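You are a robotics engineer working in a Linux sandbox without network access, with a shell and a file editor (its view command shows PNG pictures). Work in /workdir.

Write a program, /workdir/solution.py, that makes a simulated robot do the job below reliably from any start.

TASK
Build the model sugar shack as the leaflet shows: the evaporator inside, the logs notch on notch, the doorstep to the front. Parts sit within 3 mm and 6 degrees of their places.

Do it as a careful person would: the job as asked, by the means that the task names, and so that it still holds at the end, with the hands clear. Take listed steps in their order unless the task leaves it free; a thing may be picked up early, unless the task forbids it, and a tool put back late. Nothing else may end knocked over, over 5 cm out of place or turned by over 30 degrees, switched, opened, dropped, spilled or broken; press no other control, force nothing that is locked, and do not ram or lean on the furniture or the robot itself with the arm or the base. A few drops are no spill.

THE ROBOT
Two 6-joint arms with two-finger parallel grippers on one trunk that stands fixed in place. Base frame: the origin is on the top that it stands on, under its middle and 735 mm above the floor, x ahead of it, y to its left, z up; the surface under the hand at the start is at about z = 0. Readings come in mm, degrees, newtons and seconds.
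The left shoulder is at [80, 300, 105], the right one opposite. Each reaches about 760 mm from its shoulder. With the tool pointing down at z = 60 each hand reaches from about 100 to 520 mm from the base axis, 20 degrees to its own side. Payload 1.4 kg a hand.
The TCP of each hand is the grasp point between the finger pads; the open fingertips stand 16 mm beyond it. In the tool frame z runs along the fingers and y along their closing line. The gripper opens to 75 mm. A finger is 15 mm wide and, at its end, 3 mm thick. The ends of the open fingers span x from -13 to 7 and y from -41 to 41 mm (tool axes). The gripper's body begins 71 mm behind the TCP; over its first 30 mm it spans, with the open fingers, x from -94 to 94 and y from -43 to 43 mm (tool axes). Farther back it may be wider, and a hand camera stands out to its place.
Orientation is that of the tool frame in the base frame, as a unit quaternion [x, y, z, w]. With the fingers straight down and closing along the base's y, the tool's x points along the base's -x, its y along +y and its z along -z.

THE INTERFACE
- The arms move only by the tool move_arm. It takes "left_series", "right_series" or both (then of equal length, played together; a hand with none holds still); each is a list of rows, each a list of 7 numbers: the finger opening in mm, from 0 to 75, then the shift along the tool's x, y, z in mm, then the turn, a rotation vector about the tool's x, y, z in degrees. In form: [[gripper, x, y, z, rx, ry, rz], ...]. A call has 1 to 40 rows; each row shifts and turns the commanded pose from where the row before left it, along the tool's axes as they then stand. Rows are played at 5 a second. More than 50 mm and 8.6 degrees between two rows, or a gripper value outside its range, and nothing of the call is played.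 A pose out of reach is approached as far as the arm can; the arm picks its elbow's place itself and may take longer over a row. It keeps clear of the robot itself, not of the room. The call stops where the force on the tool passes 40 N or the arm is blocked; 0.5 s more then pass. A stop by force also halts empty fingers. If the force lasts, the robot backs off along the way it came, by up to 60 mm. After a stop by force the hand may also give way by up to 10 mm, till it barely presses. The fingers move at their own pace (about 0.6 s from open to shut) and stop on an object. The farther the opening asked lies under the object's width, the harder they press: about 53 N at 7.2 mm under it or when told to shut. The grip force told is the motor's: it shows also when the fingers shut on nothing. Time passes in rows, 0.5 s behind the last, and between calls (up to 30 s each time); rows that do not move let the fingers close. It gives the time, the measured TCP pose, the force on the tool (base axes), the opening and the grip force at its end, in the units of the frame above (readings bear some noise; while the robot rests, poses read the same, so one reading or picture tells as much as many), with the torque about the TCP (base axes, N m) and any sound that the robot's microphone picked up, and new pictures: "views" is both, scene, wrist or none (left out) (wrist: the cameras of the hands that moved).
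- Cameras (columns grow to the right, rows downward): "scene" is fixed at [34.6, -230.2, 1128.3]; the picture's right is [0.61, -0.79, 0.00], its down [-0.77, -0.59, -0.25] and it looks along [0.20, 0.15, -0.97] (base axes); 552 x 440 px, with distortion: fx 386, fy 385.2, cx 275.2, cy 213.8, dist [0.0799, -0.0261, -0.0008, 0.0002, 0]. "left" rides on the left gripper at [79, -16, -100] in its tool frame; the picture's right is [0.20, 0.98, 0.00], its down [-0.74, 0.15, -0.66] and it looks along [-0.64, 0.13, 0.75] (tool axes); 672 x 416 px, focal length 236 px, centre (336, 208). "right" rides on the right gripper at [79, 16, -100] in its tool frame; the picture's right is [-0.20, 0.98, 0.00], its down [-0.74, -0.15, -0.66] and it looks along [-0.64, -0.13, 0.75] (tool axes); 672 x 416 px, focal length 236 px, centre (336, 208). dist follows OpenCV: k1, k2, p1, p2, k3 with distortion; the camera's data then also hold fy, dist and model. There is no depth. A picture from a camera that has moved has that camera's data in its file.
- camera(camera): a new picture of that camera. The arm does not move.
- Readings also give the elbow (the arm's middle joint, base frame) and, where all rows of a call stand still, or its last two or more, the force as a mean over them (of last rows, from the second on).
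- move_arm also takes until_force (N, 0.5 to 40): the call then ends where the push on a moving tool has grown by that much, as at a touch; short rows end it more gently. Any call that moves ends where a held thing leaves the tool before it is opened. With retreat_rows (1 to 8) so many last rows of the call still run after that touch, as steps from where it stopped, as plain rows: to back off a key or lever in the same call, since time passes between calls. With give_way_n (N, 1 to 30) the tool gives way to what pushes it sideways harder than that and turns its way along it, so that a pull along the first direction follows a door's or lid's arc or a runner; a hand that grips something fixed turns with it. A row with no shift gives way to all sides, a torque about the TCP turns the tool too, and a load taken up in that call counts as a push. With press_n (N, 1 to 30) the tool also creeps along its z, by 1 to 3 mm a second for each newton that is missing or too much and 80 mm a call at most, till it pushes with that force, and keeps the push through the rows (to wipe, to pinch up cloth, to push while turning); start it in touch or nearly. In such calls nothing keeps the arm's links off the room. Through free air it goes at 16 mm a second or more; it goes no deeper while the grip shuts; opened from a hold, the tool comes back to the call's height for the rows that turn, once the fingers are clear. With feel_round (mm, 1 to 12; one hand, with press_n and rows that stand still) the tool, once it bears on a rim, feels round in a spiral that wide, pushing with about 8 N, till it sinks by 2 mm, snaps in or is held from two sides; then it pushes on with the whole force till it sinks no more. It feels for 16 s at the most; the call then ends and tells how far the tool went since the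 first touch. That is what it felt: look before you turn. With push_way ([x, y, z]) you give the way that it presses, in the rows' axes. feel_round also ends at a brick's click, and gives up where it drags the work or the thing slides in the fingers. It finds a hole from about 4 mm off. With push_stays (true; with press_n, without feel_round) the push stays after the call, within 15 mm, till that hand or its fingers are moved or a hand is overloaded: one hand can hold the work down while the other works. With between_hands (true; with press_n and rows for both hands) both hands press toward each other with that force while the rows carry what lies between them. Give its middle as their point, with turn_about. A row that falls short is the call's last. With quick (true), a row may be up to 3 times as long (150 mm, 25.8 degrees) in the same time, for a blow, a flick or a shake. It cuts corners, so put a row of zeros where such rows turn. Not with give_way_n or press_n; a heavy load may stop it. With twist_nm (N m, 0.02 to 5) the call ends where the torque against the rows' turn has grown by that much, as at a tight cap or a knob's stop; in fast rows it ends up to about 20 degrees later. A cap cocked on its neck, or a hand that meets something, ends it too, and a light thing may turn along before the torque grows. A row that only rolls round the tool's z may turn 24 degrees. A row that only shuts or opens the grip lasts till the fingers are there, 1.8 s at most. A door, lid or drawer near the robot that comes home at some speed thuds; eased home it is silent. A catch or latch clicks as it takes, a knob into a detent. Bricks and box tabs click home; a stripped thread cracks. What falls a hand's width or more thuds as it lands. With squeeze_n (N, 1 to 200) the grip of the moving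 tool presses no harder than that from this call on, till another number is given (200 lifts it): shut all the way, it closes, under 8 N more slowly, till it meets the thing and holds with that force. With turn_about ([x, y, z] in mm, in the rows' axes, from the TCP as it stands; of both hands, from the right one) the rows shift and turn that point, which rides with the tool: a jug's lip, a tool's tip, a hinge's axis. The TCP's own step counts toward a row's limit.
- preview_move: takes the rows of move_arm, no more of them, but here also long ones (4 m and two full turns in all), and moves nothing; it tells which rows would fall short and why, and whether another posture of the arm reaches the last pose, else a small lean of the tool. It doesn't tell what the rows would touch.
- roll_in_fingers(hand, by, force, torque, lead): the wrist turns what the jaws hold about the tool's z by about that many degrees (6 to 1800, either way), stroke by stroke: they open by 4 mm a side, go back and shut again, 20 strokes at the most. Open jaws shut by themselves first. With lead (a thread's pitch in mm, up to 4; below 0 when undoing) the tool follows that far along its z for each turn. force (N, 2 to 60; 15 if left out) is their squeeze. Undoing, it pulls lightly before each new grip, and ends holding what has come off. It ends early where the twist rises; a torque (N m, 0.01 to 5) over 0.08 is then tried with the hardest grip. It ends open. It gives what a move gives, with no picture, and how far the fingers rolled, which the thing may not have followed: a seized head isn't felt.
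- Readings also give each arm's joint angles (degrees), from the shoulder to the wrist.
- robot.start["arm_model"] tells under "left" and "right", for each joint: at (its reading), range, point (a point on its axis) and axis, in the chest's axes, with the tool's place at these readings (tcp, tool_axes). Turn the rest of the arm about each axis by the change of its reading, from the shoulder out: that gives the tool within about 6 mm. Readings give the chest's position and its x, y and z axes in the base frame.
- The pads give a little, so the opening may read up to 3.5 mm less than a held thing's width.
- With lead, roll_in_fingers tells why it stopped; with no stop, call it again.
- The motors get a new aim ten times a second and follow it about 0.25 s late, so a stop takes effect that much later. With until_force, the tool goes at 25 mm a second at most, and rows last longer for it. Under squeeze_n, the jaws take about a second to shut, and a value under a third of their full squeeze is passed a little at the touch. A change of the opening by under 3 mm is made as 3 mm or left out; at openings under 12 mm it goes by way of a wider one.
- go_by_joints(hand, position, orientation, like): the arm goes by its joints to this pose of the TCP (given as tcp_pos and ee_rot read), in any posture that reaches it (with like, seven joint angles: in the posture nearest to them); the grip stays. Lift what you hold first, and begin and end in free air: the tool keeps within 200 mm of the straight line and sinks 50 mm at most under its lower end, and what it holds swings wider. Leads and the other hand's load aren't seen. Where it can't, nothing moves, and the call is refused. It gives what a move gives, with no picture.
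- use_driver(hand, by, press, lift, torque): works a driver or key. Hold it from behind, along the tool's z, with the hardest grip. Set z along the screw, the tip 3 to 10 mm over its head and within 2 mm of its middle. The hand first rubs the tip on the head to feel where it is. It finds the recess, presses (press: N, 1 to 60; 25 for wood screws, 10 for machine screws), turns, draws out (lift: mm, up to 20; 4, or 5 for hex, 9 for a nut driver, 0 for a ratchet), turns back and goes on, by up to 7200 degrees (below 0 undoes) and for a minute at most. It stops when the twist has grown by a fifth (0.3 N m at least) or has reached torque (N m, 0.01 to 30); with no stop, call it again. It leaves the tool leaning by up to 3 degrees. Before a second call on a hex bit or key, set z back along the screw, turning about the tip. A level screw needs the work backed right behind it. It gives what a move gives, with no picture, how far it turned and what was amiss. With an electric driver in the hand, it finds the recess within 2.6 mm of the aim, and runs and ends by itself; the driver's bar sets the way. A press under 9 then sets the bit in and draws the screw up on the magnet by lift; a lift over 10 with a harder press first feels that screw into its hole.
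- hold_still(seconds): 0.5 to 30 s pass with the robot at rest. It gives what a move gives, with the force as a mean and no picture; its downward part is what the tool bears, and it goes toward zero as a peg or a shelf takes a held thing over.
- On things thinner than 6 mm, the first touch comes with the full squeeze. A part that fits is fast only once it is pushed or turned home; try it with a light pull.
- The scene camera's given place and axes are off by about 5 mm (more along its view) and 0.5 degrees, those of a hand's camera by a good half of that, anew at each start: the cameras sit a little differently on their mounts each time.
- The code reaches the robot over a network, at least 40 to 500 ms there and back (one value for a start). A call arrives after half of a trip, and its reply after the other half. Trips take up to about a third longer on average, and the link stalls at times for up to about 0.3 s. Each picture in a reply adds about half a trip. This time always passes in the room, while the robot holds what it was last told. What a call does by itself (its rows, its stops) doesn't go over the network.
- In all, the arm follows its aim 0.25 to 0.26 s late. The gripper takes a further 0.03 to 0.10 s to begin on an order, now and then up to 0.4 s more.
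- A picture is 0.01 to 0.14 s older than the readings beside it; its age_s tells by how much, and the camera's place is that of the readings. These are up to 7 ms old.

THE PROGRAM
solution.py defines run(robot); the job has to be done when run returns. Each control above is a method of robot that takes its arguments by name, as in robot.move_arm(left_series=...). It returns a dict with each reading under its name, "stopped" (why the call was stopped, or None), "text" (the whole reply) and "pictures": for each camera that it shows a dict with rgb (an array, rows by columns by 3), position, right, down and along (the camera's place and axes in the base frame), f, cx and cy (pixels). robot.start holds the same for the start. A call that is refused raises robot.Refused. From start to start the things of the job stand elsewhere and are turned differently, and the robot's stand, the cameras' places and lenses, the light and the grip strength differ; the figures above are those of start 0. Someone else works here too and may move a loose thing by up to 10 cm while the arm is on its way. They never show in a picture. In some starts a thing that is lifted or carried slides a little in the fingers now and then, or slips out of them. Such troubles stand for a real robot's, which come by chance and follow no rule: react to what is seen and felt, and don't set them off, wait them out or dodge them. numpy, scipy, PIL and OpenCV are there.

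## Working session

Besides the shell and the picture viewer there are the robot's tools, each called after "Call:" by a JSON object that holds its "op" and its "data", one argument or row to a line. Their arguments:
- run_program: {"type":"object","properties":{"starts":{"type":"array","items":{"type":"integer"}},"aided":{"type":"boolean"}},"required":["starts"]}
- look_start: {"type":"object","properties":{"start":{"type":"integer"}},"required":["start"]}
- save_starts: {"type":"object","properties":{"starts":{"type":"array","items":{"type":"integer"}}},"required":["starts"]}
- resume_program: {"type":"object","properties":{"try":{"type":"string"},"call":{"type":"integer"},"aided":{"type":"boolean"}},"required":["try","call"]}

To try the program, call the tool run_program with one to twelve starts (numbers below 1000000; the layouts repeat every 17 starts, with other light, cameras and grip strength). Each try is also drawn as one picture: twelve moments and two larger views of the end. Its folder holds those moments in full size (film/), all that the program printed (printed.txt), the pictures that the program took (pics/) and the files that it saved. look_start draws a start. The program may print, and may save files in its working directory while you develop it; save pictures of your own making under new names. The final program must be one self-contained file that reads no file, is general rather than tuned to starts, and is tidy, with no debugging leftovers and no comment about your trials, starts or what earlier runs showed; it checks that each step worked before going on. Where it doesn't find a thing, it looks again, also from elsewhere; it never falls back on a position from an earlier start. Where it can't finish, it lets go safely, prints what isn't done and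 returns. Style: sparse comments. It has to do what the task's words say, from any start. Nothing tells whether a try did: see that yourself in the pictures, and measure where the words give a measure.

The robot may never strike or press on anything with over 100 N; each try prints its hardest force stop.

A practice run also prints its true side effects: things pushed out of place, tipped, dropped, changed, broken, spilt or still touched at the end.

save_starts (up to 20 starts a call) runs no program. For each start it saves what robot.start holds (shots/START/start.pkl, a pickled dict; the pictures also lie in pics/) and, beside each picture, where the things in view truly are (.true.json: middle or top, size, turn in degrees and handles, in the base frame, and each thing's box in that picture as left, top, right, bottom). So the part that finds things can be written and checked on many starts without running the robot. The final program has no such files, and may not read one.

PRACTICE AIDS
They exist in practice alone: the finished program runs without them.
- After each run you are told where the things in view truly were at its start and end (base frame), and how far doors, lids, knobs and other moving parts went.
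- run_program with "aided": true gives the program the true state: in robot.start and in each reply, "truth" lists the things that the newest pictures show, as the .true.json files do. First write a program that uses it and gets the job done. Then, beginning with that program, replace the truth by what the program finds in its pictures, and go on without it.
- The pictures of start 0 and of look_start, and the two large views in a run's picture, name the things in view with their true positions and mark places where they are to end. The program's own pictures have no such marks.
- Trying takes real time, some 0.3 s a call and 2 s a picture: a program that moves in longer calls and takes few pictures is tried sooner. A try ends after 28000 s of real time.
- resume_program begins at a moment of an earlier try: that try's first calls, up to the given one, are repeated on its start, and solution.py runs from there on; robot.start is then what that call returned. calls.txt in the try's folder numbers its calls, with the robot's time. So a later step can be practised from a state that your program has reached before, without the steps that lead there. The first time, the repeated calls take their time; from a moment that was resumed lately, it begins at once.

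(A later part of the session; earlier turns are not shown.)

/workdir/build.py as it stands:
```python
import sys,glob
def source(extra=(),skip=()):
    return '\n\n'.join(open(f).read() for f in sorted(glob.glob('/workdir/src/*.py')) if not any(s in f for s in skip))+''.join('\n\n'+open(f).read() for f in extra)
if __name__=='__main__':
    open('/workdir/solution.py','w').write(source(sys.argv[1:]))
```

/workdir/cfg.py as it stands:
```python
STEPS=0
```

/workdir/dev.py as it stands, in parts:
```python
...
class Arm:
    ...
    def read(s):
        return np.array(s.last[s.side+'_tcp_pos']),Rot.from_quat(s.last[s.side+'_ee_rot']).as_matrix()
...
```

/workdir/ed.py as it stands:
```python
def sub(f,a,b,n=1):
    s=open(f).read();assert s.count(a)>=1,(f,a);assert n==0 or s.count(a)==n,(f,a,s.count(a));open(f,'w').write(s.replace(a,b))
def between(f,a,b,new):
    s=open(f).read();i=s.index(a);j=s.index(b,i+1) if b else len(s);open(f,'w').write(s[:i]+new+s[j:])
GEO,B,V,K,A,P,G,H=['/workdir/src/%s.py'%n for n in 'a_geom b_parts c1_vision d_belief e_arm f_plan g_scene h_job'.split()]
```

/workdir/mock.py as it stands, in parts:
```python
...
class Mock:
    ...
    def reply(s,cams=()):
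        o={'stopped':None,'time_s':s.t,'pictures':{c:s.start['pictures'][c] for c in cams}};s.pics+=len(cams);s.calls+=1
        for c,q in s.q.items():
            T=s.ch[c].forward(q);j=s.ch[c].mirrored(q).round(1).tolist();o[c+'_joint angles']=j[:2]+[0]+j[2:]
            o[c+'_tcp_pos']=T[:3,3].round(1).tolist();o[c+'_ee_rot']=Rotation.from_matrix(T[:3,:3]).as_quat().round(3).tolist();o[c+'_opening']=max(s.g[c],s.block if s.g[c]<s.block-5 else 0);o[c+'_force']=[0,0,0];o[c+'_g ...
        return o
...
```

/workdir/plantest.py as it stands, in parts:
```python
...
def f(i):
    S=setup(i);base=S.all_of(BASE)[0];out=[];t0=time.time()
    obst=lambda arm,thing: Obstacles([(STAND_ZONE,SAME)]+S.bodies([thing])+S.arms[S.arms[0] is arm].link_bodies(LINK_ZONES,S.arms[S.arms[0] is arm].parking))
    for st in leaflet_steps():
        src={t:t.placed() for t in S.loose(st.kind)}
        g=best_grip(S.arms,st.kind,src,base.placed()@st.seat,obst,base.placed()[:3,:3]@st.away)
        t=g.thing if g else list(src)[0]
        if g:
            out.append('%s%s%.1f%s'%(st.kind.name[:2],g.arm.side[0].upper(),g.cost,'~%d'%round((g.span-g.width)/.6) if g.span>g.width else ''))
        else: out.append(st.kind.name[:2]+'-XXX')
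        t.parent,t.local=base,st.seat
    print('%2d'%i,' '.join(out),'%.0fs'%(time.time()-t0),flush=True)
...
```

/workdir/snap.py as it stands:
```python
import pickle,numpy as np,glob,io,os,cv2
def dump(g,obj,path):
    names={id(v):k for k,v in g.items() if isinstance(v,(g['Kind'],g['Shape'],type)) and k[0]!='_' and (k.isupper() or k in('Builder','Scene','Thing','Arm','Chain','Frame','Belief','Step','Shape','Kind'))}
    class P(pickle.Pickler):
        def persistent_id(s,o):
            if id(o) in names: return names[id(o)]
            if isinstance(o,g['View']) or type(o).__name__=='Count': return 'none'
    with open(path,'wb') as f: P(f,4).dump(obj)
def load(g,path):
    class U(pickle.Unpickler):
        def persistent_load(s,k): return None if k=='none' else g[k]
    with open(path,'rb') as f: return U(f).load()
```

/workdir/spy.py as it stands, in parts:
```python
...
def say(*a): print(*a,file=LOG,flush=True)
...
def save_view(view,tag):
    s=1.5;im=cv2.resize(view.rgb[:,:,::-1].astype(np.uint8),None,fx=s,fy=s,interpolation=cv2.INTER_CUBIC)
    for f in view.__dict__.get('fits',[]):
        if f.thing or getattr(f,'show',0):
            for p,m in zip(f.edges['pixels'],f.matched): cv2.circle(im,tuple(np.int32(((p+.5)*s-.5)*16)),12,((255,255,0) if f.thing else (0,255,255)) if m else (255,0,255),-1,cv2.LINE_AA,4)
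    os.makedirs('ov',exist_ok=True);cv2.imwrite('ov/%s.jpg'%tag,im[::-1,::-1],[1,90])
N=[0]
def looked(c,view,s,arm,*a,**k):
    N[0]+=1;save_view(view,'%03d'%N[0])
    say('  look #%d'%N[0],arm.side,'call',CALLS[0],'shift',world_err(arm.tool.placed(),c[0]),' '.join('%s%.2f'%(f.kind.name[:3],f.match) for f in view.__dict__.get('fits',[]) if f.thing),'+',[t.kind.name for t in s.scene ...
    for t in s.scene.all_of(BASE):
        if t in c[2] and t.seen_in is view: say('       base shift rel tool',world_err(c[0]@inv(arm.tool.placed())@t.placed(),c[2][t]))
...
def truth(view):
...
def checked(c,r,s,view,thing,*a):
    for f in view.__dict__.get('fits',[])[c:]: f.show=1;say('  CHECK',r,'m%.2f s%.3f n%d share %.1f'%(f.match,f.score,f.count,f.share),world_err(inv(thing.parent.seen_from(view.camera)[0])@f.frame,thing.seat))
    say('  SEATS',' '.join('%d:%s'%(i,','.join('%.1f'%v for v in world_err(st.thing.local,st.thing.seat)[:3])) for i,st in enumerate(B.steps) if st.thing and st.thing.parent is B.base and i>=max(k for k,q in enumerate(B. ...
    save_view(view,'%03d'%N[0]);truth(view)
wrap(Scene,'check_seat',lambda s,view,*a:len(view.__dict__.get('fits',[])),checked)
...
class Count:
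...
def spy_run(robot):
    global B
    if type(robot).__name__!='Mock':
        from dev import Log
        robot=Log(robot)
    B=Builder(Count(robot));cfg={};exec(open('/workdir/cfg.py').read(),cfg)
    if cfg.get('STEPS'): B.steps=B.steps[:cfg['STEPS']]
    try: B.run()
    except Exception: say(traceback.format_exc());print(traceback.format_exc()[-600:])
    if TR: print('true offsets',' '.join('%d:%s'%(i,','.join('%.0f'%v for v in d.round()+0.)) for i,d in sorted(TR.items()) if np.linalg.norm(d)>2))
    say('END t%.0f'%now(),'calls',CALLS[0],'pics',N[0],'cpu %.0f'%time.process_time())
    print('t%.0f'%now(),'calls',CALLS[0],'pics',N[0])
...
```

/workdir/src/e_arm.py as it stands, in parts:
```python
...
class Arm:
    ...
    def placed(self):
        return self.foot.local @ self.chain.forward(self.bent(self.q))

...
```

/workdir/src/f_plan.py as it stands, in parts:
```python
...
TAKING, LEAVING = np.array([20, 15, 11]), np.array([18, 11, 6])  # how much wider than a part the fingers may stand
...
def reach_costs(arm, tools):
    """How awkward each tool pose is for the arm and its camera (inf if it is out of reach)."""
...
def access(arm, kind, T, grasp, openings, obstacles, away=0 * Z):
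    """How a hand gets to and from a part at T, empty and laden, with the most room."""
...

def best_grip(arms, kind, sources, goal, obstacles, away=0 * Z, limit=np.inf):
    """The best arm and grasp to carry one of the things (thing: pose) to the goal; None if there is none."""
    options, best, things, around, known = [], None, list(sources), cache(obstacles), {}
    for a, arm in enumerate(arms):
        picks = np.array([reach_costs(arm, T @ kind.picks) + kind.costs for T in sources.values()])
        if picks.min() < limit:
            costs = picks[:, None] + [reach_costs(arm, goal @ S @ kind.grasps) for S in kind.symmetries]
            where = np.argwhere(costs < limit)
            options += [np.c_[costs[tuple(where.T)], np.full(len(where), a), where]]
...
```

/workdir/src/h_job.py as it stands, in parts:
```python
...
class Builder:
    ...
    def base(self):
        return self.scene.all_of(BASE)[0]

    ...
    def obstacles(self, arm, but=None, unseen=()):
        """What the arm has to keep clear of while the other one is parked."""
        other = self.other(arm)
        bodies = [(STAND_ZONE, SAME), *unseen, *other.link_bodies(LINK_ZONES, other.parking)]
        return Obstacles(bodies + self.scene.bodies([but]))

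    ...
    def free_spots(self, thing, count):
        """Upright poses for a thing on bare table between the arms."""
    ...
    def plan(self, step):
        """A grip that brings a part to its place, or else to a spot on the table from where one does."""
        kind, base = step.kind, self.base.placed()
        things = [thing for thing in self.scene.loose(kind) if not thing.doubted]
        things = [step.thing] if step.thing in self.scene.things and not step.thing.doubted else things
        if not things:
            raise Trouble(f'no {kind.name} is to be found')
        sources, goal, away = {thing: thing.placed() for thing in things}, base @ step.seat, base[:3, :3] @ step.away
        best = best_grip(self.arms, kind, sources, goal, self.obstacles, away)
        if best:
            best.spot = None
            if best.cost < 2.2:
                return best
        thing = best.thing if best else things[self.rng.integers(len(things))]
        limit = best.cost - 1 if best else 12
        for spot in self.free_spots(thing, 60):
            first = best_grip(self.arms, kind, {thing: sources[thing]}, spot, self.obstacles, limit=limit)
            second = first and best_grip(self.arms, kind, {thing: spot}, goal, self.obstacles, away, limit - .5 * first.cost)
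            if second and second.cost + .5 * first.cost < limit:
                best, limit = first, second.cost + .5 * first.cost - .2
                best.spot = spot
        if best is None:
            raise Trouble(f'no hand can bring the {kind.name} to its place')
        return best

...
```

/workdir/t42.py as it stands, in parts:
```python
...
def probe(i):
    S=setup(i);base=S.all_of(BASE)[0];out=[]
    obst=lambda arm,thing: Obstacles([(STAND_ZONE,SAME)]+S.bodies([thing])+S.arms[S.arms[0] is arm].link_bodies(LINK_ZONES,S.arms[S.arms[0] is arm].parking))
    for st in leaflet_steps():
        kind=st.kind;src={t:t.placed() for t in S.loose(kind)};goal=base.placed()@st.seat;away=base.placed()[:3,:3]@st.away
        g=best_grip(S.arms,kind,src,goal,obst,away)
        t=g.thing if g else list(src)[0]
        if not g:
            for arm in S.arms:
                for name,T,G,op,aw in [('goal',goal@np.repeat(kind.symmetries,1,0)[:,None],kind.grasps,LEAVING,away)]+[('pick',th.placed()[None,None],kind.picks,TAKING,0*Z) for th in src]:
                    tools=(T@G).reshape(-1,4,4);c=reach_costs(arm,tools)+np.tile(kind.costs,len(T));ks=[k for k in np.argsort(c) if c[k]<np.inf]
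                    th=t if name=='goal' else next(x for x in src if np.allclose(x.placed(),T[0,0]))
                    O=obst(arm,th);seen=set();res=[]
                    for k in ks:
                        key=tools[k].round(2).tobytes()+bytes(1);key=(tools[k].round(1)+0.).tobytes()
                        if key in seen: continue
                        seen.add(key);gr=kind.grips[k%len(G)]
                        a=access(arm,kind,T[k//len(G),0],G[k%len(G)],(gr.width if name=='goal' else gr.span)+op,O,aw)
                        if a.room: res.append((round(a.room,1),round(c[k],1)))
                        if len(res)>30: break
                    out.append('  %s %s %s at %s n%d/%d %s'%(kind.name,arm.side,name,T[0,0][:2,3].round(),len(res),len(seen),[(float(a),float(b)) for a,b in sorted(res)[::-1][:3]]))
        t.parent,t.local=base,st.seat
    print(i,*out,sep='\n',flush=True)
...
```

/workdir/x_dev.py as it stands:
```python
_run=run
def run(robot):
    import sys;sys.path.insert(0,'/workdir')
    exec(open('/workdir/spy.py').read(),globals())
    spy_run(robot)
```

```bash
cd /workdir && python3 - <<'E'
from ed import *
between(P,"def best_grip",None,'''class GripPlanner:
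    """Chooses grips for one kind of part while nothing moves."""

    def __init__(self, arms, kind, obstacles):
        self.arms, self.kind, self.obstacles, self.known = arms, kind, cache(obstacles), {}

    def access_cost(self, arm, T, grasp, openings, but, away):
        key = arm, but, openings[0], np.int32(np.rint(T @ grasp * (50, 50, 50, 2))).tobytes()
        if key not in self.known:
            self.known[key] = access(arm, self.kind, T, grasp, openings, self.obstacles(arm, but), away).cost
        return self.known[key]

    def best(self, sources, goal, away=0 * Z, limit=np.inf):
        """The best arm and grasp to carry one of the things (thing: pose) to the goal; None if there is none."""
        kind, things, options, best, known = self.kind, list(sources), [np.zeros((0, 5))], None, len(self.known)
        for a, arm in enumerate(self.arms):
            picks = np.array([reach_costs(arm, T @ kind.picks) + kind.costs for T in sources.values()])
            if picks.min() < limit:
                costs = picks[:, None] + [reach_costs(arm, goal @ S @ kind.grasps) for S in kind.symmetries]
                where = np.argwhere(costs < limit)
                options.append(np.c_[costs[tuple(where.T)], np.full(len(where), a), where])
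        options = np.vstack(options)
        for cost, *indices in options[np.argsort(options[:, 0])]:
            a, i, s, k = map(int, indices)
            arm, thing, grip = self.arms[a], things[i], kind.grips[k]
            if cost >= limit or len(self.known) - known > (500 if limit < 3 else 3000):
                break
            cost += self.access_cost(arm, goal @ kind.symmetries[s], grip.grasp, grip.width + LEAVING,
                                     thing if len(things) == 1 else None, away)
            if cost < limit:
                cost += self.access_cost(arm, sources[thing], grip.pick, grip.span + TAKING, thing,
                                         away * (thing.parent is not None))
            if cost < limit:
                limit = cost - .1
                best = Fit(**{**vars(grip), 'cost': cost}, arm=arm, thing=thing, spot=None)
        return best
''')
between(H,"        best = best_grip(self.arms, kind, sources, goal","        if best is None:",'''        planner = GripPlanner(self.arms, kind, self.obstacles)
        best = planner.best(sources, goal, away)
        if best and best.cost < 2.2:
            return best
        thing = best.thing if best else things[self.rng.integers(len(things))]
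        limit = best.cost - 1 if best else 12
        for spot in self.free_spots(thing, 60):
            second = planner.best({thing: spot}, goal, away, limit)
            first = second and planner.best({thing: sources[thing]}, spot, limit=2 * (limit - second.cost))
            if first:
                best, limit = first, second.cost + .5 * first.cost - .2
                best.spot = spot
''')
sub('plantest.py',"best_grip(S.arms,st.kind,src,base.placed()@st.seat,obst,base.placed()[:3,:3]@st.away)","GripPlanner(S.arms,st.kind,obst).best(src,base.placed()@st.seat,base.placed()[:3,:3]@st.away)")
sub('t42.py',"best_grip(S.arms,kind,src,goal,obst,away)","GripPlanner(S.arms,kind,obst).best(src,goal,away)")
E
python3 build.py; (time timeout 560 python3 mocktest.py 5 9 12 10) 2>&1 | tail
```

```text
The sugar shack is built.
t934 calls 853 pics 112
10 ['END t934 calls 853 pics 112 cpu 116'] ['barrel'] max plan cpu 17.0
The sugar shack is built.
t942 calls 887 pics 116
12 ['END t942 calls 887 pics 116 cpu 240'] ['gable', 'roof'] max plan cpu 166.0

real	4m10.977s
user	5m58.549s
sys	0m2.311s
```

```bash
cd /workdir && for i in 5 9 12 10; do echo == $i; grep -E "TROUBLE|END|Trace" /tmp/mock$i/trace.txt; grep PLAN /tmp/mock$i/trace.txt | awk '$NF>3 || $0 !~ /spot None/'; done
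```

```text
== 5
END t950 calls 878 pics 116 cpu 72
 PLAN gable right cost 3.0 at [ 130. -308.    0.] grasp [  0. -44.  24.] w 18 26.4 tilt 24 spot [ 299. -245.    0.] cpu 27.2
 PLAN barrel right cost 0.1 at [ 390. -279.    0.] grasp [-1. -0. 32.] w 26 26.0 tilt 10 spot [402.   6.   0.] cpu 16.2
== 9
END t913 calls 847 pics 112 cpu 50
 PLAN long log right cost 1.0 at [192. 164.   9.] grasp [-14.   0.  14.] w 18 18.0 tilt 10 spot None cpu 5.6
 PLAN short log left cost 0.3 at [199. 336.   9.] grasp [ 2.  0. 14.] w 18 18.0 tilt 10 spot [127.  47.   9.] cpu 6.3
 PLAN barrel right cost 3.0 at [ 461. -429.    0.] grasp [-7. -4. 36.] w 26 26.0 tilt 40 spot None cpu 16.7
== 12
END t942 calls 887 pics 116 cpu 240
 PLAN long log right cost 2.7 at [157. 270.   9.] grasp [42.  0. 12.] w 18 18.0 tilt 40 spot None cpu 166.0
 PLAN gable right cost 1.6 at [ 649. -302.    0.] grasp [-0. -0. 32.] w 18 30.0 tilt 20 spot [124.  91.   0.] cpu 1.9
 PLAN roof right cost 0.0 at [ 432. -143.   -0.] grasp [ 0.  0. 63.] w 22 22.0 tilt 0 spot [196. -77.  -0.] cpu 0.6
== 10
END t934 calls 853 pics 112 cpu 116
 PLAN barrel right cost 0.1 at [ 425. -445.    0.] grasp [ 0.  1. 32.] w 26 26.0 tilt 10 spot [197. 160.   0.] cpu 17.0
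```

```bash
cd /workdir && ls shots/0 shots/0/pics; head -c 900 shots/0/pics/000_scene.true.json; echo; ls runs/021_start5/pics; python3 - <<'E'
from ed import *
sub(H,"self.free_spots(thing, 60)","self.free_spots(thing, 25 if best else 60)")
sub('spy.py',"save_view(view,'%03d'%N[0]);truth(view)","save_view(view,'%03d'%N[0])\n    try: truth(view)\n    except Exception: say(traceback.format_exc()[-300:].replace('Traceback','TB'),str([a.reply.get('truth') for a in B.arms])[:600])")
E
cat dev.py; python3 build.py x_dev.py
```

```text
shots/0:
pics
start.pkl
things.pkl

shots/0/pics:
000_left.json
000_left.png
000_left.true.json
000_right.json
000_right.png
000_right.true.json
000_scene.json
000_scene.png
000_scene.true.json
{"time_s": 0.0, "things": [{"name": "model base", "centre": [340.0, 75.0, 15.0], "size": [224.0, 148.0, 31.0], "yaw": -1.0, "tilt": 0, "foot_top_z": [0.0, 31.0], "box": [215, 132, 300, 215]}, {"name": "short log", "centre": [295.0, 372.0, 9.0], "size": [110.0, 18.0, 18.0], "yaw": -8.0, "tilt": 0, "foot_top_z": [0.0, 18.0], "box": [159, 116, 190, 143]}, {"name": "short log", "centre": [504.0, 378.0, 9.0], "size": [110.0, 18.0, 18.0], "yaw": 0.0, "tilt": 0, "foot_top_z": [0.0, 18.0], "box": [203, 88, 212, 96]}, {"name": "long log", "centre": [177.0, 240.0, 9.0], "size": [150.0, 18.0, 18.0], "yaw": -96.0, "tilt": 0, "foot_top_z": [0.0, 18.0], "box": [163, 163, 201, 200]}, {"name": "long log", "centre": [304.0, 263.0, 9.0], "size": [150.0, 18.0, 18.0], "yaw": 99.0, "tilt": 0, "foot_top_z": [0.0, 18.0], "box": [182, 134, 226, 160]}, {"name": "short log", "centre": [327.0, 424.0, 9.0], "size":
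000_left.json
000_left.png
000_right.json
000_right.png
000_scene.json
000_scene.png
import os, sys, time, pickle, glob
import numpy as np
from scipy.spatial.transform import Rotation as Rot
from kin import *

class Log:
    def __init__(s,robot):
        s.r=robot; s.start=robot.start; s.Refused=robot.Refused; s.f=open('log.pkl','wb'); s.put('start',{},robot.start)
    def put(s,name,kw,o):
        d=dict(o)
        if 'pictures' in d and d['pictures']:
            d['pictures']={c:{**{k:v for k,v in p.items() if k!='rgb'},'sum':int(p['rgb'].sum())} for c,p in d['pictures'].items()}
        pickle.dump((name,kw,d),s.f); s.f.flush()
    def __getattr__(s,n):
        def f(**kw):
            o=getattr(s.r,n)(**kw); s.put(n,kw,o); return o
        return f

class Arm:
    def __init__(s,robot,side):
        s.r=robot;s.side=side;s.last=robot.start
        s.k=Kin(robot.start['arm_model'][side],np.array(robot.start['chest position']))
        s.p,s.R=s.read();s.g=75;s.q=s.k.at.copy()
    def read(s):
        return np.array(s.last[s.side+'_tcp_pos']),Rot.from_quat(s.last[s.side+'_ee_rot']).as_matrix()
    def ok(s,p,R):
        q,e=s.k.ik(np.array(p,float),R)
        return q if e<.1 and (q>=s.k.rng[:,0]+2).all() and (q<=s.k.rng[:,1]-2).all() and q[2]>30 else None
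    def go(s,p,R,views='none',step=30,hold=1,joint=False,quiet=False,**kw):
        p=np.array(p,float)
        q=s.ok(p,R)
        if q is None:
            print('unreachable',s.side,p,s.k.ik(p,R)); return None
        rv=Rot.from_matrix(s.R.T@R).as_rotvec()
        n=int(max(1,np.ceil(np.linalg.norm(p-s.p)/step),np.ceil(np.degrees(np.linalg.norm(rv))/7)))
        way=[(s.p+(p-s.p)*i/n,s.R@Rot.from_rotvec(rv*i/n).as_matrix()) for i in range(1,n+1)]
        if joint or any(s.ok(*w) is None for w in way[:-1]):
            n=int(n*1.4)+1
            way=[s.k.fk(s.q+(q-s.q)*i/n) for i in range(1,n)]+[(p,R)]
        rows=[]
        for a,A in way:
            rows.append([s.g,*(s.R.T@(a-s.p)),*np.degrees(Rot.from_matrix(s.R.T@A).as_rotvec())]);s.p,s.R=a,A
        rows+=[[s.g,0,0,0,0,0,0]]*hold
        s.q=q
        s.last=s.r.move_arm(**{s.side+'_series':[[float(x) for x in r] for r in rows]},views=views,**kw)
        a,A=s.read()
        if not quiet: print(s.side[0],s.last['time_s'],p.round(1),'err',(a-p).round(1),np.degrees(Rot.from_matrix(A@R.T).as_rotvec()).round(1),'F',s.last[s.side+'_force'],s.last['stopped'],'dq',(np.array(s.last[s.side+'_joint angles'])[[0,1,3,4,5,6]]-q).round(1))
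        return s.last
    def look(s,at,dist,az,el,off=15,roll=0,views='wrist'):
        "camera at dist from the point; az: heading of view; el: view angle from the vertical; off: angle from tool z"
        d=np.array([np.sin(np.radians(el))*np.cos(np.radians(az)),np.sin(np.radians(el))*np.sin(np.radians(az)),-np.cos(np.radians(el))])
        R=down(az,el-off)@Rot.from_euler('z',roll,degrees=True).as_matrix()
        p=np.array(at)-dist*d-R@np.array([79,-16 if s.side=='left' else 16,-100])
        return p,R

def hand_pts(side,g=75):
    P=[]
    for sg in (-1,1):
        for z in np.linspace(16,-71,9):
            t=(16-z)/87
            for x in (-8-15*t,7+15*t):
                for y in (g/2,g/2+3+30*t): P.append([x,sg*y,z])
    for x in (-30,0,30):
        for y in np.linspace(-70,70,7):
            for z in (-71,-100): P.append([x,y,z])
    for z in (-130,-160,-190,-220):
        for a in range(8): P.append([40*np.cos(a*np.pi/4),40*np.sin(a*np.pi/4),z])
    c=np.array([79,-16 if side=='left' else 16,-100])
    for d in np.array(np.meshgrid([-1,1],[-1,1],[-1,1])).reshape(3,-1).T: P.append(c+15*d)
    return np.array(P,float)
def clear(A,p,R,obs):
    W=hand_pts(A.side,A.g)@R.T+p
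    m=W[:,2].min()
    for x,y,r,h in obs:
        d=np.maximum(np.hypot(W[:,0]-x,W[:,1]-y)-r,W[:,2]-h); m=min(m,d.min())
    return m
def high(A,p,R,z=235):
    az=np.degrees(np.arctan2(p[1]-A.k.pt[0][1],p[0]-60));r=np.clip(np.hypot(p[1]-A.k.pt[0][1],p[0]-60),280,480)
    return np.array([60+r*np.cos(np.radians(az)),A.k.pt[0][1]+r*np.sin(np.radians(az)),z]),down(az,45)
def path_clear(A,a,b,obs):
    rv=Rot.from_matrix(a[1].T@b[1]).as_rotvec()
    W=[(a[0]+(b[0]-a[0])*t,a[1]@Rot.from_rotvec(rv*t).as_matrix()) for t in np.linspace(0,1,12)]
    if any(A.ok(*w) is None for w in W): return -1
    return min(clear(A,*w,obs) for w in W)
```

```bash
cd /workdir && python3 - <<'E'
import pickle
s=open('spy.py').read()
# what the start's truth looks like is printed once
s=s.replace("    B=Builder(Count(robot));","    say('TRUTHFORMAT',str(robot.start.get('truth'))[:300])\n    B=Builder(Count(robot));")
open('spy.py','w').write(s)
E
```

```text
(no output)
```

Call:
{"op": "run_program", "data": {
  "starts": [0,1,2,3,5,7,9,10,12,13,15,16],
  "aided": true
}}

```text
start 0: the program ran to its end; ended at 1367 s after 1099 calls; force stops 0; side effects: none; picture: runs/022_start0/film.png
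truly, at the start (base frame, mm): model base middle [340.0, 75.0, 15.0], turned -1.0 degrees; short log middle [295.0, 372.0, 9.0], turned -8.0 degrees; short log middle [504.0, 378.0, 9.0], turned 0.0 degrees; long log middle [177.0, 240.0, 9.0], turned -96.0 degrees; long log middle [304.0, 263.0, 9.0], turned 99.0 degrees; short log middle [327.0, 424.0, 9.0], turned 5.0 degrees; short log middle [468.0, 413.0, 9.0], turned 1.0 degrees; long log middle [353.0, 251.0, 9.0], turned -91.0 degrees; long log middle [419.0, 262.0, 9.0], turned -85.0 degrees; short log middle [268.0, 489.0, 9.0], turned 1.0 degrees; short log middle [511.0, 493.0, 9.0], turned 8.0 degrees; long log middle [461.0, 248.0, 9.0], turned -90.0 degrees; long log middle [503.0, 225.0, 9.0], turned -90.0 degrees; gable middle [489.0, -298.0, 24.0], turned -165.0 degrees; gable middle [484.0, -405.0, 24.0], turned 77.0 degrees; red roof middle [410.0, -110.0, 33.0], turned -5.0 degrees
truly, at the end (base frame, mm): model base middle [340.0, 75.0, 15.0], turned -1.0 degrees; short log middle [290.0, 76.0, 31.0], turned -91.0 degrees; long log middle [344.0, 109.0, 75.0], turned 0.0 degrees; long log middle [344.0, 41.0, 75.0], turned 0.0 degrees; short log middle [290.0, 75.0, 49.0], turned -90.0 degrees; red roof middle [343.0, 75.0, 111.0], turned 0.0 degrees; white cupola middle [343.0, 75.0, 151.0], turned 179.0 degrees; blue model door middle [335.0, 21.0, 42.0], turned -1.0 degrees; model chimney middle [391.0, 277.0, 70.0], turned -83.0 degrees; model barrel middle [252.0, 76.0, 34.0], turned 46.0 degrees
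the fingers missed the chimney
the fingers missed the chimney
the fingers missed the chimney
the fingers missed the chimney
the fingers missed the chimney
the fingers missed the chimney
the fingers missed the chimney
the fingers missed the chimney
Not in place: chimney
true offsets 
t1367 calls 1099 pics 133

start 1: the program ran to its end; ended at 1348 s after 1152 calls; force stops 0; side effects: none; picture: runs/022_start1/film.png
truly, at the start (base frame, mm): model base middle [396.0, 126.0, 15.0], turned -84.0 degrees; short log middle [310.0, 476.0, 9.0], turned -6.0 degrees; short log middle [491.0, 465.0, 9.0], turned -2.0 degrees; long log middle [203.0, 253.0, 9.0], turned -50.0 degrees; long log middle [319.0, 348.0, 9.0], turned -84.0 degrees; short log middle [297.0, 520.0, 9.0], turned 3.0 degrees; short log middle [522.0, 518.0, 9.0], turned -8.0 degrees; long log middle [372.0, 359.0, 9.0], turned -91.0 degrees; long log middle [425.0, 336.0, 9.0], turned -89.0 degrees; short log middle [225.0, 568.0, 9.0], turned 6.0 degrees; short log middle [429.0, 567.0, 9.0], turned 5.0 degrees; long log middle [461.0, 348.0, 9.0], turned -90.0 degrees; long log middle [512.0, 364.0, 9.0], turned -95.0 degrees; gable middle [200.0, -298.0, 24.0], turned 118.0 degrees; gable middle [620.0, -255.0, 24.0], turned -7.0 degrees; red roof middle [464.0, -102.0, 33.0], turned -87.0 degrees
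truly, at the end (base frame, mm): model base middle [396.0, 126.0, 15.0], turned -84.0 degrees; short log middle [391.0, 175.0, 49.0], turned 7.0 degrees; long log middle [365.0, 117.0, 75.0], turned 97.0 degrees; long log middle [430.0, 126.0, 40.0], turned -84.0 degrees; short log middle [403.0, 68.0, 49.0], turned 6.0 degrees; short log middle [391.0, 174.0, 67.0], turned 6.0 degrees; long log middle [432.0, 124.0, 75.0], turned -83.0 degrees; long log middle [363.0, 118.0, 40.0], turned 96.0 degrees; short log middle [390.0, 176.0, 31.0], turned 7.0 degrees; short log middle [403.0, 68.0, 31.0], turned 6.0 degrees; long log middle [432.0, 125.0, 58.0], turned -83.0 degrees; long log middle [364.0, 117.0, 58.0], turned -83.0 degrees; gable middle [392.0, 174.0, 100.0], turned -84.0 degrees; red roof middle [398.0, 122.0, 111.0], turned -83.0 degrees; white cupola middle [397.0, 122.0, 151.0], turned -84.0 degrees; blue model door middle [340.0, 124.0, 42.0], turned -84.0 degrees
the long log is not where it was
the chimney cannot be put down as it is held
the chimney cannot be put down as it is held
The sugar shack is built.
true offsets 9:2,1,0 10:2,3,0 12:2,2,-1 13:2,2,-1 14:2,2,0 15:2,1,0
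t1348 calls 1152 pics 143

start 2: the program ran to its end; ended at 1271 s after 958 calls; force stops 0; side effects: none; picture: runs/022_start2/film.png
truly, at the start (base frame, mm): model base middle [379.0, 136.0, 15.0], turned 90.0 degrees; short log middle [251.0, 457.0, 9.0], turned -6.0 degrees; short log middle [460.0, 465.0, 9.0], turned 0.0 degrees; long log middle [198.0, 348.0, 9.0], turned -72.0 degrees; long log middle [274.0, 339.0, 9.0], turned -106.0 degrees; short log middle [293.0, 514.0, 9.0], turned -13.0 degrees; short log middle [501.0, 518.0, 9.0], turned 11.0 degrees; long log middle [353.0, 364.0, 9.0], turned -86.0 degrees; long log middle [404.0, 366.0, 9.0], turned -87.0 degrees; short log middle [325.0, 593.0, 9.0], turned 13.0 degrees; short log middle [510.0, 579.0, 9.0], turned -18.0 degrees; long log middle [449.0, 346.0, 9.0], turned -84.0 degrees; long log middle [501.0, 349.0, 9.0], turned -88.0 degrees; gable middle [449.0, -260.0, 24.0], turned 83.0 degrees; gable middle [301.0, -305.0, 24.0], turned 134.0 degrees; red roof middle [452.0, -103.0, 33.0], turned 97.0 degrees
truly, at the end (base frame, mm): model base middle [379.0, 136.0, 15.0], turned 90.0 degrees; short log middle [379.0, 194.0, 49.0], turned 0.0 degrees; short log middle [380.0, 85.0, 49.0], turned 0.0 degrees; long log middle [414.0, 140.0, 58.0], turned -89.0 degrees; long log middle [346.0, 139.0, 58.0], turned 91.0 degrees; short log middle [379.0, 194.0, 31.0], turned 0.0 degrees; long log middle [413.0, 140.0, 40.0], turned -90.0 degrees; long log middle [346.0, 140.0, 40.0], turned 90.0 degrees; short log middle [380.0, 86.0, 31.0], turned 1.0 degrees; short log middle [380.0, 85.0, 67.0], turned 0.0 degrees; long log middle [345.0, 139.0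, 75.0], turned -90.0 degrees; long log middle [414.0, 140.0, 75.0], turned -90.0 degrees; gable middle [379.0, 85.0, 100.0], turned 90.0 degrees; red roof middle [379.0, 140.0, 111.0], turned 90.0 degrees; white cupola middle [380.0, 141.0, 151.0], turned -89.0 degrees; model chimney middle [378.0, 223.0, 84.0], turned 1.0 degrees
the cupola cannot be put down as it is held
the cupola cannot be put down as it is held
The sugar shack is built.
true offsets 
t1271 calls 958 pics 122

start 3: the program ran to its end; ended at 1992 s after 1140 calls; force stops 0; side effects: none; picture: runs/022_start3/film.png
truly, at the start (base frame, mm): model base middle [363.0, 77.0, 15.0], turned -7.0 degrees; short log middle [183.0, 370.0, 9.0], turned 14.0 degrees; short log middle [398.0, 404.0, 9.0], turned 1.0 degrees; long log middle [176.0, 252.0, 9.0], turned -100.0 degrees; long log middle [266.0, 309.0, 9.0], turned -88.0 degrees; short log middle [258.0, 454.0, 9.0], turned -14.0 degrees; short log middle [448.0, 469.0, 9.0], turned -8.0 degrees; long log middle [310.0, 299.0, 9.0], turned -93.0 degrees; long log middle [375.0, 291.0, 9.0], turned -89.0 degrees; short log middle [202.0, 527.0, 9.0], turned 15.0 degrees; short log middle [483.0, 536.0, 9.0], turned 23.0 degrees; long log middle [424.0, 301.0, 9.0], turned -92.0 degrees; long log middle [469.0, 295.0, 9.0], turned -91.0 degrees; gable middle [249.0, -335.0, 24.0], turned -37.0 degrees; gable middle [27.0, -157.0, 24.0], turned 129.0 degrees; red roof middle [367.0, -120.0, 33.0], turned -90.0 degrees
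truly, at the end (base frame, mm): model base middle [363.0, 77.0, 15.0], turned -7.0 degrees; short log middle [398.0, 404.0, 9.0], turned 1.0 degrees; long log middle [176.0, 252.0, 9.0], turned -100.0 degrees; long log middle [266.0, 309.0, 9.0], turned -88.0 degrees; short log middle [258.0, 454.0, 9.0], turned -14.0 degrees; short log middle [448.0, 469.0, 9.0], turned -8.0 degrees; long log middle [310.0, 299.0, 9.0], turned -93.0 degrees; long log middle [375.0, 291.0, 9.0], turned -89.0 degrees; short log middle [202.0, 527.0, 9.0], turned 15.0 degrees; short log middle [483.0, 536.0, 9.0], turned 23.0 degrees; long log middle [424.0, 301.0, 9.0], turned -92.0 degrees; long log middle [469.0, 295.0, 9.0], turned -91.0 degrees; gable middle [249.0, -335.0, 24.0], turned -37.0 degrees; gable middle [27.0, -157.0, 24.0], turned 129.0 degrees; red roof middle [367.0, -120.0, 33.0], turned -90.0 degrees; white cupola middle [103.0, 51.0, 15.0], turned 130.0 degrees
the evaporator does not go into its place
the evaporator is not where it was
no evaporator is to be found
no hand can bring the evaporator to its place
no evaporator is to be found
Not in place: evaporator, short log, short log, long log, long log, short log, short log, long log, long log, short log, short log, long log, long log, gable, gable, roof, cupola, barrel, chimney
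t1992 calls 1140 pics 263

start 5: the program ran to its end; ended at 1157 s after 795 calls; force stops 0; side effects: none; picture: runs/022_start5/film.png
truly, at the start (base frame, mm): model base middle [165.0, -37.0, 15.0], turned -88.0 degrees; short log middle [261.0, 343.0, 9.0], turned 4.0 degrees; short log middle [468.0, 361.0, 9.0], turned -6.0 degrees; long log middle [212.0, 228.0, 9.0], turned -82.0 degrees; long log middle [277.0, 174.0, 9.0], turned -78.0 degrees; short log middle [313.0, 384.0, 9.0], turned 3.0 degrees; short log middle [455.0, 414.0, 9.0], turned -10.0 degrees; long log middle [357.0, 249.0, 9.0], turned -80.0 degrees; long log middle [412.0, 248.0, 9.0], turned -90.0 degrees; short log middle [275.0, 445.0, 9.0], turned -23.0 degrees; short log middle [461.0, 466.0, 9.0], turned 1.0 degrees; long log middle [469.0, 244.0, 9.0], turned -88.0 degrees; long log middle [516.0, 237.0, 9.0], turned -91.0 degrees; gable middle [654.0, -373.0, 24.0], turned -122.0 degrees; gable middle [132.0, -308.0, 24.0], turned 177.0 degrees; red roof middle [395.0, 40.0, 33.0], turned -79.0 degrees
truly, at the end (base frame, mm): model base middle [165.0, -37.0, 15.0], turned -88.0 degrees; short log middle [163.0, 12.0, 49.0], turned 2.0 degrees; short log middle [167.0, -95.0, 67.0], turned 3.0 degrees; long log middle [131.0, -43.0, 40.0], turned 92.0 degrees; long log middle [199.0, -41.0, 40.0], turned -88.0 degrees; short log middle [163.0, 12.0, 31.0], turned 2.0 degrees; short log middle [168.0, -96.0, 49.0], turned -178.0 degrees; long log middle [131.0, -43.0, 58.0], turned -88.0 degrees; long log middle [199.0, -40.0, 76.0], turned -87.0 degrees; short log middle [167.0, -95.0, 31.0], turned 2.0 degrees; short log middle [162.0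, 12.0, 67.0], turned 3.0 degrees; long log middle [199.0, -40.0, 58.0], turned -87.0 degrees; long log middle [131.0, -43.0, 76.0], turned -87.0 degrees; gable middle [167.0, -95.0, 100.0], turned -88.0 degrees; gable middle [132.0, -308.0, 24.0], turned 177.0 degrees; red roof middle [395.0, 40.0, 33.0], turned -79.0 degrees
no hand can bring the gable to its place
no hand can bring the gable to its place
no hand can bring the gable to its place
no hand can bring the gable to its place
no hand can bring the gable to its place
no hand can bring the gable to its place
no hand can bring the gable to its place
no hand can bring the gable to its place
no hand can bring the gable to its place
no hand can bring the gable to its place
Not in place: gable, roof, cupola, barrel, chimney
true offsets 
t1157 calls 795 pics 131

start 7: the program ran to its end; ended at 1070 s after 945 calls; force stops 0; side effects: none; picture: runs/022_start7/film.png
truly, at the start (base frame, mm): model base middle [304.0, 21.0, 15.0], turned -33.0 degrees; short log middle [204.0, 368.0, 9.0], turned 4.0 degrees; short log middle [536.0, 373.0, 9.0], turned 8.0 degrees; long log middle [194.0, 260.0, 9.0], turned -109.0 degrees; long log middle [283.0, 237.0, 9.0], turned -84.0 degrees; short log middle [334.0, 393.0, 9.0], turned 6.0 degrees; short log middle [469.0, 423.0, 9.0], turned 1.0 degrees; long log middle [366.0, 251.0, 9.0], turned -81.0 degrees; long log middle [422.0, 263.0, 9.0], turned -93.0 degrees; short log middle [271.0, 471.0, 9.0], turned -146.0 degrees; short log middle [409.0, 515.0, 9.0], turned -153.0 degrees; long log middle [467.0, 255.0, 9.0], turned -94.0 degrees; long log middle [526.0, 209.0, 9.0], turned -87.0 degrees; gable middle [422.0, -433.0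, 24.0], turned 65.0 degrees; gable middle [657.0, -413.0, 24.0], turned 38.0 degrees; red roof middle [454.0, -214.0, 33.0], turned -103.0 degrees
truly, at the end (base frame, mm): model base middle [304.0, 21.0, 15.0], turned -33.0 degrees; short log middle [352.0, -12.0, 49.0], turned 57.0 degrees; short log middle [352.0, -11.0, 31.0], turned 57.0 degrees; long log middle [288.0, -11.0, 40.0], turned 147.0 degrees; red roof middle [305.0, 19.0, 111.0], turned -33.0 degrees; white cupola middle [304.0, 19.0, 151.0], turned 147.0 degrees; model chimney middle [377.0, -27.0, 84.0], turned -33.0 degrees; model barrel middle [229.0, 68.0, 34.0], turned 64.0 degrees
The sugar shack is built.
true offsets 16:-2,-1,0
t1070 calls 945 pics 122

start 9: the program ran to its end; ended at 1357 s after 909 calls; force stops 0; side effects: none; picture: runs/022_start9/film.png
truly, at the start (base frame, mm): model base middle [335.0, -40.0, 15.0], turned 176.0 degrees; short log middle [210.0, 334.0, 9.0], turned 17.0 degrees; short log middle [458.0, 373.0, 9.0], turned 5.0 degrees; long log middle [202.0, 163.0, 9.0], turned -58.0 degrees; long log middle [298.0, 250.0, 9.0], turned -89.0 degrees; short log middle [274.0, 387.0, 9.0], turned -1.0 degrees; short log middle [441.0, 420.0, 9.0], turned 7.0 degrees; long log middle [374.0, 236.0, 9.0], turned -89.0 degrees; long log middle [423.0, 258.0, 9.0], turned -88.0 degrees; short log middle [259.0, 499.0, 9.0], turned 169.0 degrees; short log middle [446.0, 496.0, 9.0], turned 18.0 degrees; long log middle [469.0, 258.0, 9.0], turned -96.0 degrees; long log middle [531.0, 218.0, 9.0], turned -89.0 degrees; gable middle [232.0, -404.0, 24.0], turned 78.0 degrees; gable middle [603.0, -323.0, 24.0], turned 165.0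 degrees; red roof middle [455.0, -225.0, 33.0], turned -79.0 degrees
truly, at the end (base frame, mm): model base middle [335.0, -40.0, 15.0], turned 176.0 degrees; short log middle [385.0, -44.0, 49.0], turned -94.0 degrees; long log middle [329.0, -73.0, 40.0], turned -4.0 degrees; short log middle [385.0, -44.0, 31.0], turned -94.0 degrees; short log middle [277.0, -37.0, 31.0], turned -94.0 degrees; long log middle [329.0, -75.0, 58.0], turned -4.0 degrees; short log middle [277.0, -36.0, 49.0], turned -94.0 degrees; long log middle [329.0, -75.0, 75.0], turned -4.0 degrees; red roof middle [331.0, -41.0, 111.0], turned -4.0 degrees; white cupola middle [330.0, -41.0, 151.0], turned -4.0 degrees; model chimney middle [248.0, -35.0, 84.0], turned -4.0 degrees; model barrel middle [423.0, -46.0, 34.0], turned 4.0 degrees
The sugar shack is built.
true offsets 
t1357 calls 909 pics 117

start 10: the program ran to its end; ended at 959 s after 772 calls; force stops 0; side effects: none; picture: runs/022_start10/film.png
truly, at the start (base frame, mm): model base middle [312.0, 46.0, 15.0], turned -162.0 degrees; short log middle [263.0, 354.0, 9.0], turned 8.0 degrees; short log middle [435.0, 374.0, 9.0], turned -4.0 degrees; long log middle [192.0, 242.0, 9.0], turned -99.0 degrees; long log middle [312.0, 245.0, 9.0], turned -86.0 degrees; short log middle [272.0, 411.0, 9.0], turned 18.0 degrees; short log middle [464.0, 424.0, 9.0], turned -5.0 degrees; long log middle [367.0, 256.0, 9.0], turned -88.0 degrees; long log middle [407.0, 261.0, 9.0], turned -87.0 degrees; short log middle [274.0, 492.0, 9.0], turned -5.0 degrees; short log middle [475.0, 470.0, 9.0], turned 3.0 degrees; long log middle [463.0, 248.0, 9.0], turned -90.0 degrees; long log middle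 [526.0, 198.0, 9.0], turned -96.0 degrees; gable middle [564.0, -385.0, 24.0], turned -177.0 degrees; gable middle [203.0, -367.0, 24.0], turned -14.0 degrees; red roof middle [418.0, -170.0, 33.0], turned 103.0 degrees
truly, at the end (base frame, mm): model base middle [312.0, 46.0, 15.0], turned -162.0 degrees; short log middle [258.0, 26.0, 49.0], turned -71.0 degrees; short log middle [361.0, 61.0, 67.0], turned -71.0 degrees; long log middle [319.0, 12.0, 40.0], turned -162.0 degrees; long log middle [298.0, 76.0, 40.0], turned 18.0 degrees; short log middle [257.0, 28.0, 31.0], turned -72.0 degrees; short log middle [361.0, 60.0, 49.0], turned -72.0 degrees; long log middle [222.0, -109.0, 9.0], turned -166.0 degrees; long log middle [321.0, 11.0, 58.0], turned 19.0 degrees; short log middle [359.0, 60.0, 31.0], turned -72.0 degrees; short log middle [260.0, 26.0, 67.0], turned -71.0 degrees; long log middle [299.0, 76.0, 58.0], turned 19.0 degrees; long log middle [526.0, 198.0, 9.0], turned -96.0 degrees; gable middle [564.0, -385.0, 24.0], turned -177.0 degrees; gable middle [203.0, -367.0, 24.0], turned -14.0 degrees; red roof middle [418.0, -170.0, 33.0], turned 103.0 degrees
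the long log is not where it was
the long log is not where it was
the long log does not go into its place
the long log does not go into its place
the long log does not lie as planned
no hand can bring the long log to its place
no hand can bring the long log to its place
no hand can bring the long log to its place
no hand can bring the long log to its place
no hand can bring the long log to its place
Not in place: long log, long log, gable, gable, roof, cupola, barrel, chimney
true offsets 
t959 calls 772 pics 100

start 12: the program ran to its end; ended at 1808 s after 1689 calls; force stops 0; side effects: none; picture: runs/022_start12/film.png
truly, at the start (base frame, mm): model base middle [384.0, 86.0, 15.0], turned -90.0 degrees; short log middle [274.0, 423.0, 9.0], turned -4.0 degrees; short log middle [530.0, 414.0, 9.0], turned 5.0 degrees; long log middle [162.0, 269.0, 9.0], turned -75.0 degrees; long log middle [278.0, 303.0, 9.0], turned -73.0 degrees; short log middle [272.0, 475.0, 9.0], turned 5.0 degrees; short log middle [402.0, 441.0, 9.0], turned 17.0 degrees; long log middle [364.0, 293.0, 9.0], turned -101.0 degrees; long log middle [412.0, 298.0, 9.0], turned -90.0 degrees; short log middle [245.0, 543.0, 9.0], turned -21.0 degrees; short log middle [383.0, 553.0, 9.0], turned 37.0 degrees; long log middle [463.0, 306.0, 9.0], turned -90.0 degrees; long log middle [509.0, 303.0, 9.0], turned -92.0 degrees; gable middle [321.0, -364.0, 24.0], turned 13.0 degrees; gable middle [660.0, -297.0, 24.0], turned -7.0 degrees; red roof middle [441.0, -140.0, 33.0], turned -84.0 degrees
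truly, at the end (base frame, mm): model base middle [384.0, 86.0, 15.0], turned -90.0 degrees; short log middle [384.0, 136.0, 49.0], turned 0.0 degrees; short log middle [386.0, 28.0, 67.0], turned 0.0 degrees; long log middle [351.0, 82.0, 76.0], turned -90.0 degrees; long log middle [418.0, 82.0, 40.0], turned -89.0 degrees; short log middle [384.0, 28.0, 31.0], turned 0.0 degrees; short log middle [384.0, 135.0, 31.0], turned 0.0 degrees; long log middle [351.0, 82.0, 58.0], turned -90.0 degrees; long log middle [419.0, 82.0, 58.0], turned -90.0 degrees; short log middle [385.0, 136.0, 67.0], turned 0.0 degrees; long log middle [350.0, 81.0, 40.0], turned -90.0 degrees; long log middle [419.0, 81.0, 76.0], turned 90.0 degrees; gable middle [384.0, 27.0, 102.0], turned 89.0 degrees; gable middle [384.0, 135.0, 100.0], turned -90.0 degrees; red roof middle [377.0, 302.0, 33.0], turned -75.0 degrees; white cupola middle [176.0, 145.0, 15.0], turned -13.0 degrees
the gable is not where it was
the roof does not go into its place
the roof does not go into its place
the roof does not go into its place
the roof does not go into its place
the roof does not go into its place
the roof does not go into its place
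the roof does not go into its place
the roof does not go into its place
Not in place: roof, cupola, barrel, chimney
true offsets 14:0,1,2
t1808 calls 1689 pics 175

start 13: the program ran to its end; ended at 1275 s after 1037 calls; force stops 0; side effects: none; picture: runs/022_start13/film.png
truly, at the start (base frame, mm): model base middle [380.0, -122.0, 15.0], turned -87.0 degrees; short log middle [278.0, 239.0, 9.0], turned 2.0 degrees; short log middle [430.0, 255.0, 9.0], turned -17.0 degrees; long log middle [218.0, 95.0, 9.0], turned -104.0 degrees; long log middle [285.0, 126.0, 9.0], turned -97.0 degrees; short log middle [276.0, 280.0, 9.0], turned 2.0 degrees; short log middle [558.0, 306.0, 9.0], turned -4.0 degrees; long log middle [348.0, 118.0, 9.0], turned -99.0 degrees; long log middle [418.0, 103.0, 9.0], turned -93.0 degrees; short log middle [241.0, 345.0, 9.0], turned -9.0 degrees; short log middle [420.0, 411.0, 9.0], turned -39.0 degrees; long log middle [470.0, 138.0, 9.0], turned -91.0 degrees; long log middle [510.0, 148.0, 9.0], turned -90.0 degrees; gable middle [412.0, -590.0, 24.0], turned 177.0 degrees; gable middle [137.0, -479.0, 24.0], turned -118.0 degrees; red roof middle [615.0, -461.0, 33.0], turned 23.0 degrees
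truly, at the end (base frame, mm): model base middle [380.0, -122.0, 15.0], turned -87.0 degrees; long log middle [346.0, -128.0, 58.0], turned -86.0 degrees; long log middle [415.0, -123.0, 75.0], turned -86.0 degrees; long log middle [347.0, -127.0, 75.0], turned -86.0 degrees; red roof middle [381.0, -125.0, 111.0], turned 93.0 degrees; white cupola middle [380.0, -125.0, 151.0], turned 93.0 degrees; blue model door middle [324.0, -120.0, 42.0], turned -87.0 degrees; model chimney middle [385.0, -209.0, 84.0], turned 93.0 degrees; model barrel middle [375.0, -34.0, 34.0], turned -48.0 degrees
The sugar shack is built.
true offsets 14:-2,1,-1 15:-2,1,-1
t1275 calls 1037 pics 131

start 15: the program ran to its end; ended at 2034 s after 1921 calls; force stops 0; side effects: none; picture: runs/022_start15/film.png
truly, at the start (base frame, mm): model base middle [394.0, 14.0, 15.0], turned 113.0 degrees; short log middle [320.0, 374.0, 9.0], turned 1.0 degrees; short log middle [492.0, 367.0, 9.0], turned -3.0 degrees; long log middle [214.0, 194.0, 9.0], turned -72.0 degrees; long log middle [280.0, 254.0, 9.0], turned -94.0 degrees; short log middle [282.0, 413.0, 9.0], turned 6.0 degrees; short log middle [460.0, 413.0, 9.0], turned -6.0 degrees; long log middle [356.0, 240.0, 9.0], turned -86.0 degrees; long log middle [403.0, 237.0, 9.0], turned -92.0 degrees; short log middle [301.0, 498.0, 9.0], turned 31.0 degrees; short log middle [483.0, 495.0, 9.0], turned 41.0 degrees; long log middle [464.0, 255.0, 9.0], turned -90.0 degrees; long log middle [504.0, 252.0, 9.0], turned -94.0 degrees; gable middle [352.0, -188.0, 24.0], turned 70.0 degrees; gable middle [284.0, -437.0, 24.0], turned -59.0 degrees; red roof middle [494.0, -230.0, 33.0], turned -87.0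 degrees
truly, at the end (base frame, mm): model base middle [394.0, 14.0, 15.0], turned 113.0 degrees; short log middle [375.0, 68.0, 49.0], turned 22.0 degrees; short log middle [416.0, -32.0, 67.0], turned 20.0 degrees; long log middle [362.0, 5.0, 40.0], turned -68.0 degrees; long log middle [432.0, 31.0, 80.0], turned 112.0 degrees; short log middle [373.0, 68.0, 31.0], turned 22.0 degrees; short log middle [376.0, 68.0, 67.0], turned 20.0 degrees; long log middle [364.0, 7.0, 76.0], turned -69.0 degrees; long log middle [363.0, 6.0, 58.0], turned -68.0 degrees; short log middle [413.0, -32.0, 31.0], turned -158.0 degrees; short log middle [414.0, -33.0, 49.0], turned 21.0 degrees; long log middle [425.0, 31.0, 40.0], turned -68.0 degrees; long log middle [427.0, 30.0, 58.0], turned -68.0 degrees; gable middle [324.0, 174.0, 24.0], turned -59.0 degrees; gable middle [284.0, -437.0, 24.0], turned -59.0 degrees; red roof middle [494.0, -230.0, 33.0], turned -87.0 degrees
the evaporator is not where it was
the fingers missed the long log
the long log is not where it was
the long log is not where it was
the long log is not where it was
the long log is not where it was
the long log is not where it was
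the long log is not where it was
the gable does not go into its place
the gable does not go into its place
the gable does not go into its place
the gable does not go into its place
the gable does not go into its place
the gable does not go into its place
the gable does not go into its place
the gable does not go into its place
the gable does not go into its place
the gable does not go into its place
Not in place: gable, gable, roof, cupola, barrel, chimney
true offsets 12:0,-1,2 13:0,0,4
t2034 calls 1921 pics 224

start 16: the program ran to its end; ended at 1483 s after 753 calls; force stops 0; side effects: none; picture: runs/022_start16/film.png
truly, at the start (base frame, mm): model base middle [240.0, 65.0, 15.0], turned -19.0 degrees; short log middle [238.0, 419.0, 9.0], turned -6.0 degrees; short log middle [439.0, 417.0, 9.0], turned -9.0 degrees; long log middle [202.0, 300.0, 9.0], turned -77.0 degrees; long log middle [291.0, 285.0, 9.0], turned -97.0 degrees; short log middle [323.0, 469.0, 9.0], turned 7.0 degrees; short log middle [475.0, 475.0, 9.0], turned 2.0 degrees; long log middle [363.0, 284.0, 9.0], turned -98.0 degrees; long log middle [424.0, 302.0, 9.0], turned -89.0 degrees; short log middle [255.0, 533.0, 9.0], turned 20.0 degrees; short log middle [555.0, 536.0, 9.0], turned -18.0 degrees; long log middle [460.0, 293.0, 9.0], turned -89.0 degrees; long log middle [498.0, 255.0, 9.0], turned -91.0 degrees; gable middle [268.0, -291.0, 24.0], turned -96.0 degrees; gable middle [335.0, -414.0, 24.0], turned 95.0 degrees; red roof middle [457.0, -36.0, 33.0], turned -93.0 degrees
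truly, at the end (base frame, mm): model base middle [240.0, 65.0, 15.0], turned -19.0 degrees; short log middle [193.0, 82.0, 31.0], turned -109.0 degrees; short log middle [295.0, 46.0, 31.0], turned -109.0 degrees; long log middle [228.0, -119.0, 9.0], turned 34.0 degrees; long log middle [253.0, 97.0, 80.0], turned 161.0 degrees; short log middle [295.0, 47.0, 49.0], turned -109.0 degrees; short log middle [294.0, 46.0, 67.0], turned -108.0 degrees; long log middle [254.0, 97.0, 58.0], turned 161.0 degrees; long log middle [233.0, 32.0, 58.0], turned -19.0 degrees; short log middle [193.0, 82.0, 49.0], turned -109.0 degrees; short log middle [192.0, 83.0, 67.0], turned -108.0 degrees; long log middle [255.0, 96.0, 40.0], turned -19.0 degrees; long log middle [233.0, 32.0, 40.0], turned -19.0 degrees; gable middle [268.0, -291.0, 24.0], turned -96.0 degrees; gable middle [335.0, -414.0, 24.0], turned 95.0 degrees; red roof middle [457.0, -36.0, 33.0], turned -93.0 degrees
the long log is not where it was
the long log is not where it was
the long log is not where it was
the long log is not where it was
the long log is not where it was
the long log is not where it was
the long log is not where it was
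the long log is not where it was
the long log is not where it was
the long log is not where it was
the long log is not where it was
the long log is not where it was
the long log is not where it was
the long log is not where it was
the long log is not where it was
Not in place: long log, gable, gable, roof, cupola, barrel, chimney
true offsets 12:-2,0,4
t1483 calls 753 pics 122
```

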